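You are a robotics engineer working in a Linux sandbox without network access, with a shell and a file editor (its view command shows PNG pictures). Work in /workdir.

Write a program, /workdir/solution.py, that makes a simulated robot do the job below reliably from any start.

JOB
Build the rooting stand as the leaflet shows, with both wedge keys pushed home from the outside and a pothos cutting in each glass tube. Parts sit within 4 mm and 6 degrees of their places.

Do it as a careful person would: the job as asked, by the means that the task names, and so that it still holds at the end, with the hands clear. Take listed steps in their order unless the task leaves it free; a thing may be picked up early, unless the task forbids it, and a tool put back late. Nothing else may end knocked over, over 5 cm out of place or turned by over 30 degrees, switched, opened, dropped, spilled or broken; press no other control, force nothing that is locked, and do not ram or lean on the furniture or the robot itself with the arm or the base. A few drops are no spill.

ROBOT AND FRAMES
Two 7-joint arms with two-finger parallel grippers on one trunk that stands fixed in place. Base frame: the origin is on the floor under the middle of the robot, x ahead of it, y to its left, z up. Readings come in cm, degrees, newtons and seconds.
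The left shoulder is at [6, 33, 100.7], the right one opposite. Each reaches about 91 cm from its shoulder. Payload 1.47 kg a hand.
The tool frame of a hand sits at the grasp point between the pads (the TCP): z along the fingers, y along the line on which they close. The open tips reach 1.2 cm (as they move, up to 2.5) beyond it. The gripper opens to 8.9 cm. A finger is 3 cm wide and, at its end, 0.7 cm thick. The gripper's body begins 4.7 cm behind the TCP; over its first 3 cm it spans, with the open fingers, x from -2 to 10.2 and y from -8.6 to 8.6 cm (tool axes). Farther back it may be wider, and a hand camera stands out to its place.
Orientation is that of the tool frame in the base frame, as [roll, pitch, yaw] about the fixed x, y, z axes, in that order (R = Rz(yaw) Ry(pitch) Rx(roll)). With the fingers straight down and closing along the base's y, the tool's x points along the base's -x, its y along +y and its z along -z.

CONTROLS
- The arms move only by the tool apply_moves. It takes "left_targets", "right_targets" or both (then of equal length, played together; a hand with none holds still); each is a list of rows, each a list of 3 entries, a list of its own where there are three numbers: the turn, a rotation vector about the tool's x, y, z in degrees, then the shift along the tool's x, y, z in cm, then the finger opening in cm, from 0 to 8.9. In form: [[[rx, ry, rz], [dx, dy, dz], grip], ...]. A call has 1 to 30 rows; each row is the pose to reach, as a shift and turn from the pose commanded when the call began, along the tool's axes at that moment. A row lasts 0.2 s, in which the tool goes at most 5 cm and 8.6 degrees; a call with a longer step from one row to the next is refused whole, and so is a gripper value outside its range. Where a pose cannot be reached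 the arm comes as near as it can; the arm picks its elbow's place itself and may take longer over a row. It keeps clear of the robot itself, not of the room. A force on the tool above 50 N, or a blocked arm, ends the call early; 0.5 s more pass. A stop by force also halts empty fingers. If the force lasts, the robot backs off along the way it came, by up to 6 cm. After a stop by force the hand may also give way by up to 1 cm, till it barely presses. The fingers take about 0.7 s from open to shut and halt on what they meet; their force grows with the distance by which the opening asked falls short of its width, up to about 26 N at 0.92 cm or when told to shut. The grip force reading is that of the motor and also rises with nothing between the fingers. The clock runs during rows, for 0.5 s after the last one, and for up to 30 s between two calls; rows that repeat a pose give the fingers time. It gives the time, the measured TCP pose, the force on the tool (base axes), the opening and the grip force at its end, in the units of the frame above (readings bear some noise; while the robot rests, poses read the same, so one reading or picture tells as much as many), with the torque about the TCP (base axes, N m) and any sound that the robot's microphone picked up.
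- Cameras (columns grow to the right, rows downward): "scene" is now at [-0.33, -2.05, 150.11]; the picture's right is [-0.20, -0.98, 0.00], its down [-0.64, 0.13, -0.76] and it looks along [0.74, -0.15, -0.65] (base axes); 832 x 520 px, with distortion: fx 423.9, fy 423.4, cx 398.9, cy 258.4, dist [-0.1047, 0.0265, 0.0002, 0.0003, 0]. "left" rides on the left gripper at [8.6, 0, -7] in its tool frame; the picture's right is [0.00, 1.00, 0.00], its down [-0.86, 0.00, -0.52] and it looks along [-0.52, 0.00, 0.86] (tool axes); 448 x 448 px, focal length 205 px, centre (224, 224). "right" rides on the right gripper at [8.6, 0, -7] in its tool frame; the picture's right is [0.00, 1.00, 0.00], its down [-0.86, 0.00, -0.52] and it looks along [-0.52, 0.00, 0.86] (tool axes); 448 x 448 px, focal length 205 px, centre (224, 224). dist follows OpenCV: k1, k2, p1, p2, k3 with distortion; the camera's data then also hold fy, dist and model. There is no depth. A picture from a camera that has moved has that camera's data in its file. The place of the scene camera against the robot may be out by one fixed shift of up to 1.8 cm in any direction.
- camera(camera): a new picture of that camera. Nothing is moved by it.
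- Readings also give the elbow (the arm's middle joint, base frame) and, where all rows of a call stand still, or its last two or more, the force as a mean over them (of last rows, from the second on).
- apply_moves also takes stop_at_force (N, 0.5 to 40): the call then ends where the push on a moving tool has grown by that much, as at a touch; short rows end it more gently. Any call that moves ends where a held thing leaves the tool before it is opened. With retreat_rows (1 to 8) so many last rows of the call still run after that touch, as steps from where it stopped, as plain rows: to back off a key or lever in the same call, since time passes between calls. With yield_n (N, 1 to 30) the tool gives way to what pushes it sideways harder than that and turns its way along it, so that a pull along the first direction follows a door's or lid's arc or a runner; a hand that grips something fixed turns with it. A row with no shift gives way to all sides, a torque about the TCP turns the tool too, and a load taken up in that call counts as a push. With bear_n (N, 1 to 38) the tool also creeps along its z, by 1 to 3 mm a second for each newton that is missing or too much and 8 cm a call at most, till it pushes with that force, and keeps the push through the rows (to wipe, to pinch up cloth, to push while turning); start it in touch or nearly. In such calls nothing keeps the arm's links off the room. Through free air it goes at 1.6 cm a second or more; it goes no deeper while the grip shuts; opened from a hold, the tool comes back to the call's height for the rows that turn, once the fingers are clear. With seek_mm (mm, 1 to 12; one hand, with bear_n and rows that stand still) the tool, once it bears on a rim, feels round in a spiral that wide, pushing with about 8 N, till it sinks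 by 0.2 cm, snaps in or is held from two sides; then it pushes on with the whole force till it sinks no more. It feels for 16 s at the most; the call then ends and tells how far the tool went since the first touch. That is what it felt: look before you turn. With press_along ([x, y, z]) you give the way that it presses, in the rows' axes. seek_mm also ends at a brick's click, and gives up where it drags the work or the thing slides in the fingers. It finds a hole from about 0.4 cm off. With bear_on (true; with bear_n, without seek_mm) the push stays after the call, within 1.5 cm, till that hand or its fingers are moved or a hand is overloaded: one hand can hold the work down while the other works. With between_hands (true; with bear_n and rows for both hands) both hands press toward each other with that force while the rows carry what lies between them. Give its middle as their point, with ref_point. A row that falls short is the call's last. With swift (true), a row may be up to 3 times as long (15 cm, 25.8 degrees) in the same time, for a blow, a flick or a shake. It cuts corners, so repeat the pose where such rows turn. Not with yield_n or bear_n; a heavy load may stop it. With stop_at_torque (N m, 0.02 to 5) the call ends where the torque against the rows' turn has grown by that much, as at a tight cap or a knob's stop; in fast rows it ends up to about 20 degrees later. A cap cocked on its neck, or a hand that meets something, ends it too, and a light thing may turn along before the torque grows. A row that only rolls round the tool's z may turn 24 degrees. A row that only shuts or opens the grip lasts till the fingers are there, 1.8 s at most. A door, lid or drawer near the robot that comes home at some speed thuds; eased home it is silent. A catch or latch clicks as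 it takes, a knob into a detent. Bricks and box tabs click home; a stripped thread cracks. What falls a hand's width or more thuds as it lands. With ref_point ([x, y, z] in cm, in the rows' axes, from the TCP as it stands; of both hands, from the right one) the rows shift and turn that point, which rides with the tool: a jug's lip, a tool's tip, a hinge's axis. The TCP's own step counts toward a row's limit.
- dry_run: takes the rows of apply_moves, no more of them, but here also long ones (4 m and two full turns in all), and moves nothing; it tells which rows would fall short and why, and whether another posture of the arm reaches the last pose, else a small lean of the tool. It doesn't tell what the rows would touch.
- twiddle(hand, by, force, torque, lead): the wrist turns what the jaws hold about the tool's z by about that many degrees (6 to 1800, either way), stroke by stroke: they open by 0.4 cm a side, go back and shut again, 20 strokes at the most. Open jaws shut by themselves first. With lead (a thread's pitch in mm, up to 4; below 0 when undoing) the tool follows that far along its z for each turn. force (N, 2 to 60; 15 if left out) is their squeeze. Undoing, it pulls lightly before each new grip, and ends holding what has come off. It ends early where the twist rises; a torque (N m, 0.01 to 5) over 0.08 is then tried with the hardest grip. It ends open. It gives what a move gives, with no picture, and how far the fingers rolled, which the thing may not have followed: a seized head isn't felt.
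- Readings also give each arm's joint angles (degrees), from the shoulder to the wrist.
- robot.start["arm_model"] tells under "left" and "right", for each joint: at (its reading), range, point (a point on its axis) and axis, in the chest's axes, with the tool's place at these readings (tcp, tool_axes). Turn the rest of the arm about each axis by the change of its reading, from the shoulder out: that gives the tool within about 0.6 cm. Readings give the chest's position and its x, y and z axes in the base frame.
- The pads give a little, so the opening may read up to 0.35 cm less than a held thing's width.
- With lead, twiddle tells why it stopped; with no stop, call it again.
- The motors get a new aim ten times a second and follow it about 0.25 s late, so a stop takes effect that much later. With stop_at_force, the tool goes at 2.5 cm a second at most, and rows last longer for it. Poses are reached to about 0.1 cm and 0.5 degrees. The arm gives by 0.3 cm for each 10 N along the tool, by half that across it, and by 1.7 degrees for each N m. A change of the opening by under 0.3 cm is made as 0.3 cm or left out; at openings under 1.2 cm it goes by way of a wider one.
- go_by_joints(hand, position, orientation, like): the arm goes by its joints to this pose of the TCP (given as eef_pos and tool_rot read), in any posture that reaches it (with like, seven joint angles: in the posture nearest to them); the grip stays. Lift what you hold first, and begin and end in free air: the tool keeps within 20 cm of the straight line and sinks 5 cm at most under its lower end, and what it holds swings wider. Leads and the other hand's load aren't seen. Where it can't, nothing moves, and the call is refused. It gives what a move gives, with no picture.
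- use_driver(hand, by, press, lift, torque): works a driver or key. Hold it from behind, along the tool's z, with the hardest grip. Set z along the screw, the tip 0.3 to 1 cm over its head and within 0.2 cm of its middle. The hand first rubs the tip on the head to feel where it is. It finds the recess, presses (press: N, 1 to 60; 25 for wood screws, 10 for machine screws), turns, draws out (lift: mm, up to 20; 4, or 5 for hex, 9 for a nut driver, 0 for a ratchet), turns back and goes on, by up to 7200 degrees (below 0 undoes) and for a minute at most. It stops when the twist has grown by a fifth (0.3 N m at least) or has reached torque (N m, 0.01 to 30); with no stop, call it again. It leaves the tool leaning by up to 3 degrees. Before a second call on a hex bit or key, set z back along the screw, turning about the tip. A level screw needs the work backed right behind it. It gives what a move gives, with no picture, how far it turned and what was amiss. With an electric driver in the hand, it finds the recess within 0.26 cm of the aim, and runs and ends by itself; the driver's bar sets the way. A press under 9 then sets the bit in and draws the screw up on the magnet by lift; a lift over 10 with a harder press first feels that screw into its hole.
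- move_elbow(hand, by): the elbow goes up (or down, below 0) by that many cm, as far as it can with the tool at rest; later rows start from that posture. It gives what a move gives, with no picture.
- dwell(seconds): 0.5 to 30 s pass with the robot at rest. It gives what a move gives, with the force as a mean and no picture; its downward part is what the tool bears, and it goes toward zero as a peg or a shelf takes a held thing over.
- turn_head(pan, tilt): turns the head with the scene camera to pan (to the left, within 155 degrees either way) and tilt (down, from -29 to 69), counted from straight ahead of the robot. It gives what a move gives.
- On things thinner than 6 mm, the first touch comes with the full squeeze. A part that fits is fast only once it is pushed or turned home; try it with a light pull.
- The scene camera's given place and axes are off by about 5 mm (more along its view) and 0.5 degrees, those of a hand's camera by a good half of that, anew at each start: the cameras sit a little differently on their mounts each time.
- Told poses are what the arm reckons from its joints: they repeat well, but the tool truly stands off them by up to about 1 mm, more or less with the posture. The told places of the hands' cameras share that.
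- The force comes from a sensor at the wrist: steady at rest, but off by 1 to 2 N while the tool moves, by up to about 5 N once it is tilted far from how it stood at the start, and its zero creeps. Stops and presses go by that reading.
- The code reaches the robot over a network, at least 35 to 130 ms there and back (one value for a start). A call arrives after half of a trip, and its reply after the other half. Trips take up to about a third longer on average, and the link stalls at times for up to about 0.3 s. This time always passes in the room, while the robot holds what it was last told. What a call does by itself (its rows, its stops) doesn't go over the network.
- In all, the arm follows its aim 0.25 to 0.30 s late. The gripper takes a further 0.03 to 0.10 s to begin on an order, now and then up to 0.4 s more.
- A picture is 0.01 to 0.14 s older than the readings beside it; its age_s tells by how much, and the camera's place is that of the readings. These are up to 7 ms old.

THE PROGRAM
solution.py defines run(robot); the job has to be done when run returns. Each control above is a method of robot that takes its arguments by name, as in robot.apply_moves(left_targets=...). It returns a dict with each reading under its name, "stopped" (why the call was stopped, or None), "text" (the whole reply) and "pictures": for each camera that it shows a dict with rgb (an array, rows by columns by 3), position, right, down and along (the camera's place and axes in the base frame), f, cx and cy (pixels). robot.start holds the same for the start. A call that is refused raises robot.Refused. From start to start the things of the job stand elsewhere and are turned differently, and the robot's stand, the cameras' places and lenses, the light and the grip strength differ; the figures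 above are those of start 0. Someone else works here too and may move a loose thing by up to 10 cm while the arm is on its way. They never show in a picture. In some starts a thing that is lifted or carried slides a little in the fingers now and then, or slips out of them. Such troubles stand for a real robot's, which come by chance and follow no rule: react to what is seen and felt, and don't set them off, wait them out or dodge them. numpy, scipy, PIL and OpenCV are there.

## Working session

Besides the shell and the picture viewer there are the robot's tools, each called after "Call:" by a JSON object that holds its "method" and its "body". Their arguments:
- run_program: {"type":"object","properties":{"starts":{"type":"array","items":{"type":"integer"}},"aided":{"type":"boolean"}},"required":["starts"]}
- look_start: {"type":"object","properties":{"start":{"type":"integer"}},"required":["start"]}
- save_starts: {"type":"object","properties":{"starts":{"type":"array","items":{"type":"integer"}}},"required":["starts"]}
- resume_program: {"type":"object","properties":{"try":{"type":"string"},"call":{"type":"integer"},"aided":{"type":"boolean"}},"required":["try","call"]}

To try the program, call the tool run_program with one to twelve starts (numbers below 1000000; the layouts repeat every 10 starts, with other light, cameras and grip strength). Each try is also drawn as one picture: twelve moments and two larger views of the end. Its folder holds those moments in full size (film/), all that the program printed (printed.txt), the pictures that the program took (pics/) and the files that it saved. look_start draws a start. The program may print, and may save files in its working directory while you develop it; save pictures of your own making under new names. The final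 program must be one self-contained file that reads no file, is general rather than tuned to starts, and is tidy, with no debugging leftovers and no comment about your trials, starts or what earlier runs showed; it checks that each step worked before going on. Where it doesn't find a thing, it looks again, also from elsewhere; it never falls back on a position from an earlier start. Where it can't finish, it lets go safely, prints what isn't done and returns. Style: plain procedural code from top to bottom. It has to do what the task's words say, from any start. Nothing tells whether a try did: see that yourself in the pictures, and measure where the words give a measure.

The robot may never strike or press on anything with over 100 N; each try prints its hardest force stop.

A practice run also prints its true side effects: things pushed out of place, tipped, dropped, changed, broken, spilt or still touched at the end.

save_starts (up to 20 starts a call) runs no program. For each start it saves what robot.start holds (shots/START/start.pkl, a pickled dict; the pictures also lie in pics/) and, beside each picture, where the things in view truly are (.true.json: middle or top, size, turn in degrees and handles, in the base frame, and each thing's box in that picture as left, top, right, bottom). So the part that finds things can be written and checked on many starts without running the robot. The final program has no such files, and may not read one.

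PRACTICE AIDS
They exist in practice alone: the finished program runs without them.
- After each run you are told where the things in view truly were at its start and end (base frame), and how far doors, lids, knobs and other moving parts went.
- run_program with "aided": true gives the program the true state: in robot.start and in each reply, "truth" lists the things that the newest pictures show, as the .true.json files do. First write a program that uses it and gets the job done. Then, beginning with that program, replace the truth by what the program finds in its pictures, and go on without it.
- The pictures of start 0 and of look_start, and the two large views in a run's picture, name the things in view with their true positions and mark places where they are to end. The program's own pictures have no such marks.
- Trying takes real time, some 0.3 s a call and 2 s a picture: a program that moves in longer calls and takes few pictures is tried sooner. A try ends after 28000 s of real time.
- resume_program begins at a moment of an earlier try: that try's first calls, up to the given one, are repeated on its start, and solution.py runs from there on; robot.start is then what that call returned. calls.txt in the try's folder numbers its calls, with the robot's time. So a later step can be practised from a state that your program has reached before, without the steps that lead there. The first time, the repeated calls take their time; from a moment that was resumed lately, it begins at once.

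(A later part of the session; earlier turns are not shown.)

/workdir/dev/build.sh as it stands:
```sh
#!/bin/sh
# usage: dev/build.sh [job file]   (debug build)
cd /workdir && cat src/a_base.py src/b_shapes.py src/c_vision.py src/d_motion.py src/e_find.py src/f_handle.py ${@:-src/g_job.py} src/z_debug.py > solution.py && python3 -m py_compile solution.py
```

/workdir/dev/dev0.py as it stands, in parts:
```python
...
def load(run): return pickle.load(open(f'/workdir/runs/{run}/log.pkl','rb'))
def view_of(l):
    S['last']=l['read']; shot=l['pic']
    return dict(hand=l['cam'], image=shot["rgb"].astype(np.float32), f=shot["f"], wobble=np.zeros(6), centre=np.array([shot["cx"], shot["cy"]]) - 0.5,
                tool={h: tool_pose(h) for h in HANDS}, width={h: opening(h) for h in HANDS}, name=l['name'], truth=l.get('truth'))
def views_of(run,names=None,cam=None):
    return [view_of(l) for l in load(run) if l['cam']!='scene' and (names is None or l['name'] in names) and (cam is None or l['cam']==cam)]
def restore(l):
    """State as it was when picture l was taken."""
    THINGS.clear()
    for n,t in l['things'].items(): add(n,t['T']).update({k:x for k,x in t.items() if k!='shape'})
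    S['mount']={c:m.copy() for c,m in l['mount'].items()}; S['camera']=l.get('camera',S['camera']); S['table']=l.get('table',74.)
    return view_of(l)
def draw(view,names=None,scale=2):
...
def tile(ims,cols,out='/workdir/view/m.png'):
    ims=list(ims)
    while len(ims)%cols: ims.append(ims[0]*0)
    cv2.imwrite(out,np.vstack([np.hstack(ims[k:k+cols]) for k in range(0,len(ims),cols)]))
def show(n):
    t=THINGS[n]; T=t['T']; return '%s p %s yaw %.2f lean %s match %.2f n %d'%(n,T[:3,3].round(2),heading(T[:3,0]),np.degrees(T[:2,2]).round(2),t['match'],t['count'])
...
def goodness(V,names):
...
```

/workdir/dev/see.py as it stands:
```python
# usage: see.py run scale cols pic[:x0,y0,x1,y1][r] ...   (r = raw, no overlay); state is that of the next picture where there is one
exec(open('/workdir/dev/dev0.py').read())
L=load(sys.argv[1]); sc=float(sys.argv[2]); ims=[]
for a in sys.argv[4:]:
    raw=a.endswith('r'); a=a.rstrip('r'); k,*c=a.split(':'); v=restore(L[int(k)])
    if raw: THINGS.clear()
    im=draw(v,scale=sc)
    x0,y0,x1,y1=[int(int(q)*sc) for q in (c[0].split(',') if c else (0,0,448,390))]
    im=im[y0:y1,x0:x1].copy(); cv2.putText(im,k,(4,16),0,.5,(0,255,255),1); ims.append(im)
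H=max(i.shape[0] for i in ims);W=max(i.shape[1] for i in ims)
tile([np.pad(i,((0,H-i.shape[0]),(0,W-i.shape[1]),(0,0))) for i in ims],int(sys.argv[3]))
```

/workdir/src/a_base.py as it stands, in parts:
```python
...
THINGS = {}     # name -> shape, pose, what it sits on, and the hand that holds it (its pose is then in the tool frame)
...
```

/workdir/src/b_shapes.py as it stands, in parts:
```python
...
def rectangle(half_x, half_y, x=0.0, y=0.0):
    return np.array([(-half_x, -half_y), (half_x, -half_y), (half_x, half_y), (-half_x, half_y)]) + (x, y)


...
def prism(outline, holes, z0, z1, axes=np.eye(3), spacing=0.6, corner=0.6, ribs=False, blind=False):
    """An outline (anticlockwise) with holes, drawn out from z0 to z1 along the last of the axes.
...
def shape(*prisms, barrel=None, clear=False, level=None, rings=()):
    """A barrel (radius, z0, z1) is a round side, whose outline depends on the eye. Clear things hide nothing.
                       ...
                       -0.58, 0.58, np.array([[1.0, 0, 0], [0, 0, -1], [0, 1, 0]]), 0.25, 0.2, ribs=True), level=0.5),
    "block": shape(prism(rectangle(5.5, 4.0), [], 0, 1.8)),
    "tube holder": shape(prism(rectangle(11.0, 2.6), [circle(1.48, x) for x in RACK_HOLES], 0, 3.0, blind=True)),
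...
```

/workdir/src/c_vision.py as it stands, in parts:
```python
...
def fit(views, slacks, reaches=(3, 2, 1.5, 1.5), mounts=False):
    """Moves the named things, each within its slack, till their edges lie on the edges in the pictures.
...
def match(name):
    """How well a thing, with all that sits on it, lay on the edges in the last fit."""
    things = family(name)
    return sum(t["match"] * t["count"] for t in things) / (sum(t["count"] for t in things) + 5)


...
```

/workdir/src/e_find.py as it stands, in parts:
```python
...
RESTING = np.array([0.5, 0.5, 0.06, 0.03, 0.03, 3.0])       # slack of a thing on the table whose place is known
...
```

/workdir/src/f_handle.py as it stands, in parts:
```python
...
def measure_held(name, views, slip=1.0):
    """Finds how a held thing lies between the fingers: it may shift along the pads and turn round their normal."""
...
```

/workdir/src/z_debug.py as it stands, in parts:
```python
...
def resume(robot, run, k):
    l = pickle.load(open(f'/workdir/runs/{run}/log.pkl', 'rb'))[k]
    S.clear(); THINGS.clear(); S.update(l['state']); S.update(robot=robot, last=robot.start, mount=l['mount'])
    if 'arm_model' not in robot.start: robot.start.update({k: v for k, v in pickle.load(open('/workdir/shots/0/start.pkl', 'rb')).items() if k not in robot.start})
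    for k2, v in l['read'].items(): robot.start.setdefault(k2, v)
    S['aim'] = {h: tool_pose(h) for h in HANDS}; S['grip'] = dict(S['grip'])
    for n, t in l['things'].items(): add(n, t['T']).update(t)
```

```bash
cd /workdir && cut -c1-150 runs/008_start31/dbg.txt; python3 - <<'E'
import pickle
for l in pickle.load(open('runs/008_start31/log.pkl','rb')):
    print([(t['name'][:8],t['centre'],t['tilt']) for t in l['truth'] if t['name'] in('stepped upright','slotted block') and t['centre'][1]>10])
for l in pickle.load(open('runs/007_start31/log.pkl','rb'))[16:24]:
    print(l['name'],[(t['name'][:8],t['centre'],t['tilt']) for t in l['truth'] if t['name'] in('stepped upright','slotted block')])
E
sed -n '/^#10[3-9]/,$p' runs/007_start31/dbg.txt | grep -v "^#.*\(pic\|travel\)" | sed 's/\["left joints.*//' | cut -c1-170 | grep -v options | sed -n '18,80p'
```

```text
#1  128.3 pic left 000
#2  129.3 move l [72.06 36.05 91.81] e [-0.02 0.02 -0.01] [0.0 0.0 0.0] F [0.4 -0.3 -1.4] [0.03 0.04 -0.02] w 1.21  elb 122  
#3  129.3 pic left 001
#4  130.3 move l [72.06 34.05 91.81] e [-0.07 -0.02 0.07] [0.0 0.0 0.0] F [0.8 -0.6 -0.9] [0.06 0.10 -0.01] w 1.21  elb 122  
#5  130.3 pic left 002
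#6  131.3 move l [72.06 32.05 91.81] e [-0.02 -0.03 0.03] [-0.1 -0.0 0.1] F [0.2 -0.5 -1.0] [0.06 0.03 0.00] w 1.21  elb 122  
#7  131.3 pic left 003
#8  132.4 move l [72.06 30.05 91.81] e [-0.06 -0.05 0.00] [-0.1 -0.0 -0.0] F [0.4 -0.8 -0.6] [0.11 0.06 -0.01] w 1.21  elb 122  
#9  132.4 pic left 004
[('stepped ', [72.9, 36.1, 81.8], 0), ('slotted ', [73.1, 33.2, 74.9], 0)]
[('stepped ', [72.9, 36.1, 82.8], 0), ('slotted ', [73.1, 33.2, 74.9], 0)]
[('stepped ', [72.8, 34.1, 82.8], 0), ('slotted ', [73.1, 31.3, 74.9], 0)]
[('stepped ', [72.9, 32.1, 82.8], 0), ('slotted ', [73.2, 29.3, 74.9], 0)]
[('stepped ', [72.8, 30.1, 82.8], 0), ('slotted ', [73.2, 27.4, 74.9], 0)]
016 [('stepped ', [72.9, 36.0, 81.7], 0), ('stepped ', [73.3, 30.4, 81.7], 0), ('slotted ', [73.1, 33.2, 74.9], 0)]
017 [('stepped ', [72.9, 36.0, 81.7], 0), ('stepped ', [73.3, 30.4, 81.7], 0), ('slotted ', [73.1, 33.2, 74.9], 0)]
018 [('stepped ', [72.9, 36.0, 81.7], 0), ('stepped ', [69.5, -8.8, 85.2], 0)]
019 [('stepped ', [72.9, 36.0, 81.7], 0), ('stepped ', [69.4, -8.6, 83.4], 0)]
020 [('stepped ', [72.9, 36.0, 81.7], 0), ('stepped ', [69.4, -8.7, 82.3], 0)]
021 [('stepped ', [72.9, 36.0, 81.7], 0), ('stepped ', [69.4, -8.7, 82.3], 0), ('slotted ', [73.1, 33.2, 74.9], 0)]
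022 [('stepped ', [72.9, 36.0, 81.7], 0), ('stepped ', [69.4, -8.7, 82.3], 0), ('slotted ', [73.1, 33.2, 74.9], 0)]
023 [('stepped ', [70.9, 15.9, 83.1], 18), ('stepped ', [69.4, -8.7, 82.3], 0), ('slotted ', [72.2, 21.9, 74.9], 0)]
   there? wide rail 0.89 0.89 231 [ 0.    0.04 -0.04] 0.01
#122  164.6 grip l 0.0 -> 5.59 27.6 [-0.2 -0.2 0.6] 
#123  165.8 move l [60.53 2.64 79.14] e [-0.01 0.02 0.01] [0.0 0.1 -0.0] F [0.3 -0.2 -1.0] [0.03 0.04 -0.02] w 5.59  elb 120  
#124  168.8 move l [64.87 2.59 93.29] e [-0.02 0.02 -0.03] [0.1 0.2 -0.0] F [0.1 -0.3 -1.3] [0.04 0.00 -0.01] w 5.59  elb 121  
   there? base 0.78 0.78 58 [-0.02  0.04  0.02] 0.04
   held wide rail 0.89 215 [-0.04 -0.02  0.01] [0.   0.06 0.02]
#126  169.9 move l [69.84 2.67 93.29] e [-0.02 -0.02 0.01] [0.0 0.2 -0.0] F [0.2 -0.4 -1.2] [0.03 -0.01 -0.01] w 5.59  elb 115  
#127  170.7 move l [69.83 2.66 92.96] e [0.03 -0.00 -0.05] [0.0 0.2 -0.0] F [0.4 -0.4 -1.5] [0.05 0.05 -0.02] w 5.59  elb 115  
      at 10.57 [0.02 -0.00 -0.05] [0.05 0.15 -0.03]
#128  171.9 move l [69.83 2.66 92.51] e [0.03 -0.00 -0.00] [0.0 0.2 -0.0] F [0.3 -0.6 -1.1] [0.09 0.03 -0.01] w 5.59  elb 115  
      at 10.12 [0.02 -0.00 -0.00] [0.05 0.15 -0.03]
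#129  173.9 move l [69.83 2.66 91.86] e [0.04 -0.00 -0.01] [0.0 0.2 -0.0] F [-0.2 -0.3 -1.0] [0.04 -0.04 0.01] w 5.59  elb 115  
      at 9.47 [0.03 -0.00 -0.01] [0.05 0.15 -0.03]
#131  175.0 move l [69.83 2.66 88.69] e [-0.02 -0.01 0.02] [0.0 0.2 -0.0] F [0.4 -0.3 -1.3] [0.03 0.04 -0.01] w 5.59  elb 115  
      at 6.30 [-0.03 -0.01 0.02] [0.05 0.15 -0.03]
#132  176.2 move l [69.83 2.66 88.24] e [0.02 -0.02 0.04] [0.0 0.2 -0.0] F [0.2 0.0 -1.2] [-0.01 0.03 -0.01] w 5.59  elb 115  
      at 5.85 [0.01 -0.02 0.04] [0.05 0.15 -0.03]
#133  178.3 move l [69.83 2.66 87.59] e [-0.00 0.07 -0.07] [0.0 0.2 -0.0] F [0.6 -0.3 -1.3] [0.03 0.08 -0.02] w 5.59  elb 115  
      at 5.20 [-0.01 0.07 -0.07] [0.05 0.15 -0.03]
#135  182.4 move l [69.83 2.66 82.69] e [-0.05 0.04 -0.04] [0.0 0.2 -0.0] F [0.0 -0.2 -1.6] [0.01 -0.01 0.00] w 5.59  elb 113  
      at 0.30 [-0.06 0.04 -0.04] [0.05 0.15 -0.03]
#136  184.6 move l [69.83 2.66 81.99] e [0.09 0.03 0.25] [-0.8 0.1 -0.2] F [-0.6 0.4 2.6] [-0.32 0.05 -0.11] w 5.59  elb 113  
      at -0.40 [0.08 -0.01 0.25] [-0.76 0.09 -0.20]
#137  186.2 grip l 6.3 -> 6.32 0.0 [0.3 -0.3 -0.3] 
#138  187.8 move l [69.91 4.47 88.76] e [0.04 0.07 0.01] [-0.2 -0.0 -0.1] F [0.0 0.0 -0.4] [0.00 -0.01 -0.01] w 6.32  elb 116  
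   there? wide rail 0.56 0.41 232 [0.   0.07 0.01] -0.11
#140  189.3 move l [69.91 4.47 95.89] e [-0.05 0.04 0.00] [-0.2 -0.0 -0.2] F [-0.1 -0.1 0.1] [0.01 -0.03 0.00] w 6.32  elb 116  
#142  193.1 move l [52.01 14.31 83.50] e [0.06 0.03 -0.01] [0.2 -0.0 -0.1] F [0.2 -0.1 -0.6] [0.00 0.01 -0.01] w 6.32  elb 128  
   there? long rail 0.91 0.91 270 [ 0.01 -0.04  0.02] 0.01
#144  194.2 grip l 5.3 -> 5.32 0.1 [0.2 -0.1 -0.3] 
#145  195.2 move l [52.02 13.24 79.66] e [-0.02 0.01 0.03] [0.2 -0.0 -0.2] F [0.2 -0.5 -0.3] [0.05 0.02 -0.01] w 5.32  elb 126  
#146  197.0 move l [52.02 12.46 76.76] e [-0.02 -0.00 0.04] [0.2 -0.0 -0.2] F [0.2 -0.3 -0.6] [0.02 0.03 -0.01] w 5.32  elb 125  
   there? long rail 0.92 0.92 219 [ 0.02 -0.    0.02] -0.04
#148  199.1 grip l 0.0 -> 4.61 27.6 [-0.4 -0.1 0.7] 
#149  200.3 move l [52.02 12.46 79.26] e [0.01 0.06 -0.03] [0.1 0.1 0.1] F [0.4 -0.4 -1.5] [0.04 0.05 -0.02] w 4.61  elb 126  
#150  204.5 move l [64.86 2.79 93.48] e [0.01 0.01 0.01] [0.0 -0.0 0.3] F [0.1 0.0 -1.1] [0.00 0.00 -0.01] w 4.61  elb 121  
   there? base 0.72 0.72 74 [ 0.06  0.1  -0.04] -0.03
   held long rail 0.92 202 [ 0.04 -0.03  0.08] [ 0.1  -0.16  0.09]
#152  205.9 move l [69.89 2.85 93.36] e [-0.02 -0.06 0.04] [0.2 0.0 -0.1] F [-0.4 -0.4 -1.7] [0.04 -0.06 0.01] w 4.61  elb 115  
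#153  206.8 move l [69.88 2.85 93.03] e [0.03 -0.05 -0.04] [0.2 0.0 -0.1] F [0.6 -0.1 -1.5] [0.00 0.06 -0.02] w 4.61  elb 115  
      at 4.97 [0.02 -0.04 -0.04] [0.17 0.05 -0.07]
#154  208.0 move l [69.88 2.85 92.58] e [0.04 -0.03 0.01] [0.2 0.0 -0.1] F [0.4 -0.4 -1.1] [0.05 0.04 -0.02] w 4.61  elb 115  
      at 4.52 [0.03 -0.02 0.01] [0.17 0.05 -0.07]
#155  208.8 move l [69.85 2.87 93.03] e [-0.00 -0.04 -0.06] [0.3 0.2 -0.1] F [0.3 -0.4 -1.6] [0.04 0.03 -0.01] w 4.61  elb 115  
      at 4.97 [-0.04 -0.01 -0.06] [0.18 0.15 -0.09]
#156  210.0 move l [69.85 2.87 92.58] e [0.04 -0.04 -0.04] [0.3 0.1 -0.1] F [0.3 -0.3 -1.1] [0.05 0.03 -0.01] w 4.61  elb 115  
      at 4.52 [0.00 -0.01 -0.04] [0.17 0.05 -0.07]
#157  212.0 move l [69.85 2.87 91.93] e [0.02 -0.04 0.01] [0.3 0.1 -0.1] F [0.4 -0.4 -1.2] [0.06 0.04 -0.01] w 4.61  elb 115  
      at 3.87 [-0.02 -0.01 0.01] [0.17 0.05 -0.07]
#159  215.1 move l [69.85 2.87 88.36] e [0.01 0.01 -0.02] [0.3 0.1 -0.1] F [0.3 -0.4 -0.9] [0.05 0.03 0.00] w 4.61  elb 115  
      at 0.30 [-0.03 0.04 -0.02] [0.17 0.05 -0.07]
#160  217.3 move l [69.85 2.87 87.66] e [0.06 -0.08 0.20] [-0.5 0.0 -0.2] F [-0.7 0.2 2.8] [-0.40 -0.01 -0.04] w 4.61  elb 115  
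      at -0.40 [0.03 -0.09 0.20] [-0.63 -0.01 -0.14]
#161  218.9 grip l 5.3 -> 5.32 0.0 [0.2 -0.5 -0.4] 
#162  220.5 move l [69.92 4.69 94.42] e [-0.02 -0.00 -0.05] [-0.1 0.0 -0.2] F [0.0 -0.4 -0.9] [0.03 0.00 -0.01] w 5.32  elb 116  
   there? long rail 0.38 0.29 239 [-0.03  0.09  0.02] -0.02
#164  221.4 move l [69.92 4.69 95.89] e [-0.00 0.01 -0.08] [-0.1 0.0 -0.1] F [0.4 -0.5 -0.8] [0.04 0.04 -0.02] w 5.32  elb 116  
#166  225.4 move l [63.48 5.09 94.12] e [-0.02 -0.04 0.08] [0.1 0.1 -0.1] F [0.0 -0.4 -0.7] [-0.02 -0.07 -0.06] w 5.32  elb 127  
```

```bash
cd /workdir
cat > /tmp/w.py <<'E'
exec(open('/workdir/dev/dev0.py').read())
L=load('007_start31')
v21=restore(L[21]); v22=restore(L[22]); 
for sl in ((0.65,1.35),(0.7,1.4),(0.75,1.45),(0.8,1.5),(0.85,1.55),(.9,1.6)):
    restore(L[22]); THINGS['block']['shape']=shape(prism(rectangle(5.5, 4.0), [rectangle(sl[0],sl[1],x) for x in (-2.8,2.8)], 0, 1.8,blind=True))
    fit([v22],{'block':RESTING}); a=show('block'); g=goodness([v22],['block'])
    fit([v21],{'block':RESTING}); print(sl,'%.2f'%g,a,'|',show('block'))
restore(L[22]); THINGS['block']['shape']=shape(prism(rectangle(5.5, 4.0), [rectangle(.75,1.45,x) for x in (-2.8,2.8)], 0, 1.8,blind=True))
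fit([v21],{'block':RESTING}); a=draw(v21,scale=3)[240:900,450:950]
fit([v22],{'block':RESTING}); b=draw(v22,scale=3)[400:1060,450:950]
L8=load('008_start31'); v=restore(L8[1]); 
tile([a,b,cv2.resize(v['image'].astype(np.uint8)[:,:,::-1],None,fx=3,fy=3)[400:1060,450:950]],3)
E
python3 /tmp/w.py
```

```text
(0.65, 1.35) 0.47 block p [73.08 33.15 73.88] yaw 94.68 lean [-0.01 -0.02] match 0.68 n 72 | block p [73.09 33.29 73.8 ] yaw 94.31 lean [-0.   -0.02] match 0.97 n 76
(0.7, 1.4) 0.59 block p [73.07 33.15 73.88] yaw 94.68 lean [-0.01 -0.01] match 0.78 n 74 | block p [73.1  33.28 73.81] yaw 94.42 lean [-0.   -0.02] match 1.00 n 78
(0.75, 1.45) 0.60 block p [73.06 33.14 73.88] yaw 94.55 lean [-0.01 -0.01] match 0.79 n 78 | block p [73.09 33.28 73.79] yaw 94.33 lean [-0.   -0.01] match 1.00 n 81
(0.8, 1.5) 0.46 block p [73.03 33.15 73.86] yaw 94.36 lean [-0.01 -0.01] match 0.68 n 81 | block p [73.07 33.28 73.78] yaw 94.23 lean [ 0.   -0.01] match 0.93 n 83
(0.85, 1.55) 0.33 block p [72.98 33.15 73.84] yaw 93.94 lean [-0.   -0.01] match 0.46 n 82 | block p [73.07 33.28 73.77] yaw 94.27 lean [ 0.   -0.01] match 0.78 n 87
(0.9, 1.6) 0.29 block p [73.03 33.15 73.86] yaw 94.38 lean [-0.01 -0.01] match 0.45 n 88 | block p [73.07 33.28 73.78] yaw 94.29 lean [ 0.   -0.01] match 0.65 n 94
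```

View /workdir/view/m.png

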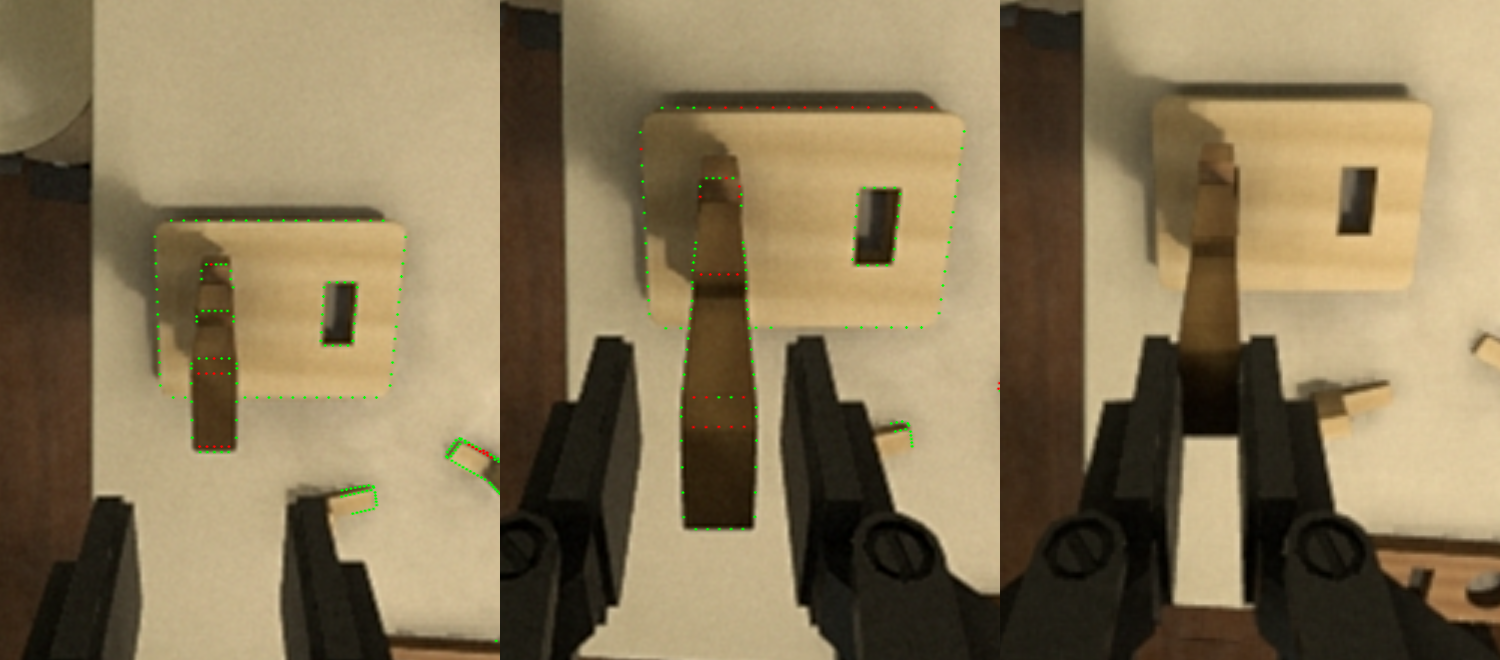

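```bash
cd /workdir && cat > /tmp/w.py <<'E'
exec(open('/workdir/dev/dev0.py').read())
V={v['name']:v for v in views_of('003_start10')}; W={v['name']:v for v in views_of('004_start10')}
ims=[cv2.resize(v['image'][:390,:,::-1].astype(np.uint8),None,fx=.8,fy=.8) for v in (V['up_side'],V['up_side2'],V['up_side3'],W['up_side'],W['key_side'])]
tile(ims,5)
E
python3 /tmp/w.py
```

```text
(no output)
```

View /workdir/view/m.png

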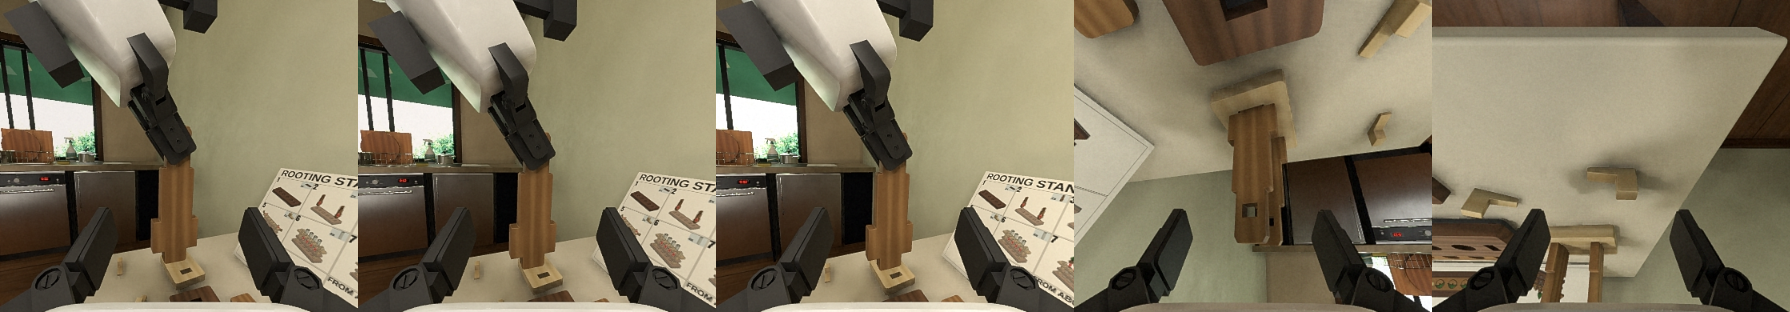

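```bash
cd /workdir && cat > /tmp/w.py <<'E'
exec(open('/workdir/dev/dev0.py').read())
V={v['name']:v for v in views_of('003_start10')}; W={v['name']:v for v in views_of('004_start10')}
def crop(v,x0,y0,w,h,s): return cv2.resize(np.clip(v['image'][y0:y0+h,x0:x0+w,::-1]*1.3,0,255).astype(np.uint8),None,fx=s,fy=s,interpolation=cv2.INTER_CUBIC)
tile([crop(V['up_side'],180,195,80,140,5),crop(W['up_side'],185,180,80,140,5)],2)
E
python3 /tmp/w.py
```

```text
(no output)
```

View /workdir/view/m.png

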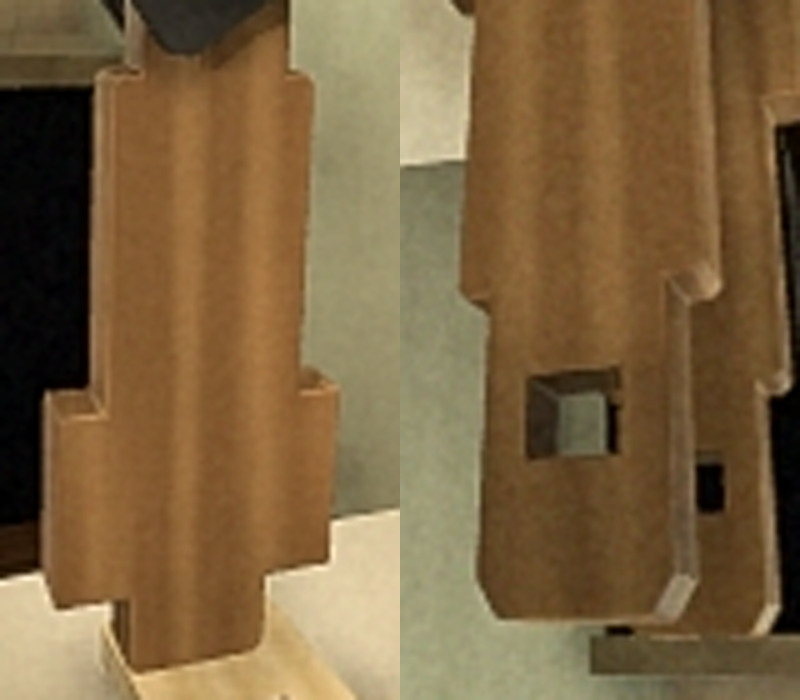

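```bash
cd /workdir && python3 - <<'E'
s=open('src/b_shapes.py').read()
s=s.replace('prism(rectangle(5.5, 4.0), [], 0, 1.8)','prism(rectangle(5.5, 4.0), [rectangle(0.73, 1.43, x) for x in (-2.8, 2.8)], 0, 1.8, blind=True)')
open('src/b_shapes.py','w').write(s)
E
cat > /tmp/w.py <<'E'
exec(open('/workdir/dev/dev0.py').read())
L=load('007_start31')
def build(t,a,b,c,H,cw,ch,tw,th,Z):
    st=[(1.28,0),(1.28,1.5),(a,1.5),(a,5.0),(b,5.0),(b,Z-ch),(b-cw,Z),(c,Z),(c,H-th),(c-tw,H)]
    return shape(prism(np.array(st+[(-y,z) for y,z in st[::-1]]),[rectangle(0.66, 0.55, 0, 12.4)],-t,t,np.array([[0, 0, 1.0], [1, 0, 0], [0, 1, 0]]), 0.45, 0.25, ribs=True))
def score(p,show_=False):
    sh=build(*p); out=[]
    for k,ks,n in ((16,[0,2,5,16,17],'upright 1'),(22,[3,5,21,22],'upright 2')):
        V=[view_of(L[j]) for j in ks]; restore(L[k])
        for m in ('upright 1','upright 2'): THINGS[m]['shape']=sh
        if n=='upright 2': V=V[2:]
        fit(V,{'block':RESTING*[1,1,3,1,1,1]},(3,2,1.5)); out.append(goodness(V,[n]))
        if show_: print(show('block'),match(n))
    for k in (18,19):
        v=restore(L[k]); THINGS['upright 1']['shape']=sh; measure_held('upright 1',[v]); out.append(goodness([v],['upright 1']))
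    return np.mean(out)
p=[.575,2.6,1.79,1.29,14.87,.2,.2,.3,.35,10.6]
for k,vs in ((5,(.05,.1,.15,.2,.3)),(6,(.05,.1,.2,.3,.4,.6)),(7,(.15,.2,.3,.4)),(8,(.2,.3,.4,.5,.6)),(0,(.56,.58,.6,.62)),(4,(14.7,14.8,14.9,15)),(3,(1.25,1.3,1.35)),(2,(1.75,1.8,1.85)),(9,(10.5,10.6,10.7))):
    r=[score(p[:k]+[x]+p[k+1:]) for x in vs]; p[k]=vs[int(np.argmax(r))]; print(k,dict(zip(vs,np.round(r,3).tolist())))
print(p,score(p,True))
E
python3 /tmp/w.py
```

```text
5 {0.05: 0.607, 0.1: 0.608, 0.15: 0.635, 0.2: 0.62, 0.3: 0.613}
6 {0.05: 0.64, 0.1: 0.64, 0.2: 0.635, 0.3: 0.614, 0.4: 0.611, 0.6: 0.612}
7 {0.15: 0.644, 0.2: 0.66, 0.3: 0.64, 0.4: 0.607}
8 {0.2: 0.579, 0.3: 0.617, 0.4: 0.663, 0.5: 0.649, 0.6: 0.653}
0 {0.56: 0.586, 0.58: 0.678, 0.6: 0.693, 0.62: 0.618}
4 {14.7: 0.669, 14.8: 0.689, 14.9: 0.69, 15: 0.668}
3 {1.25: 0.695, 1.3: 0.687, 1.35: 0.66}
2 {1.75: 0.693, 1.8: 0.686, 1.85: 0.681}
9 {10.5: 0.701, 10.6: 0.693, 10.7: 0.665}
block p [73.11 33.19 73.87] yaw 94.50 lean [-0.01  0.  ] match 0.93 n 221 0.8059701492537313
block p [73.03 33.2  73.75] yaw 94.70 lean [-0.01  0.  ] match 0.88 n 152 0.7925925925925926
[0.6, 2.6, 1.75, 1.25, 14.9, 0.15, 0.1, 0.2, 0.4, 10.5] 0.7012922831393671
```

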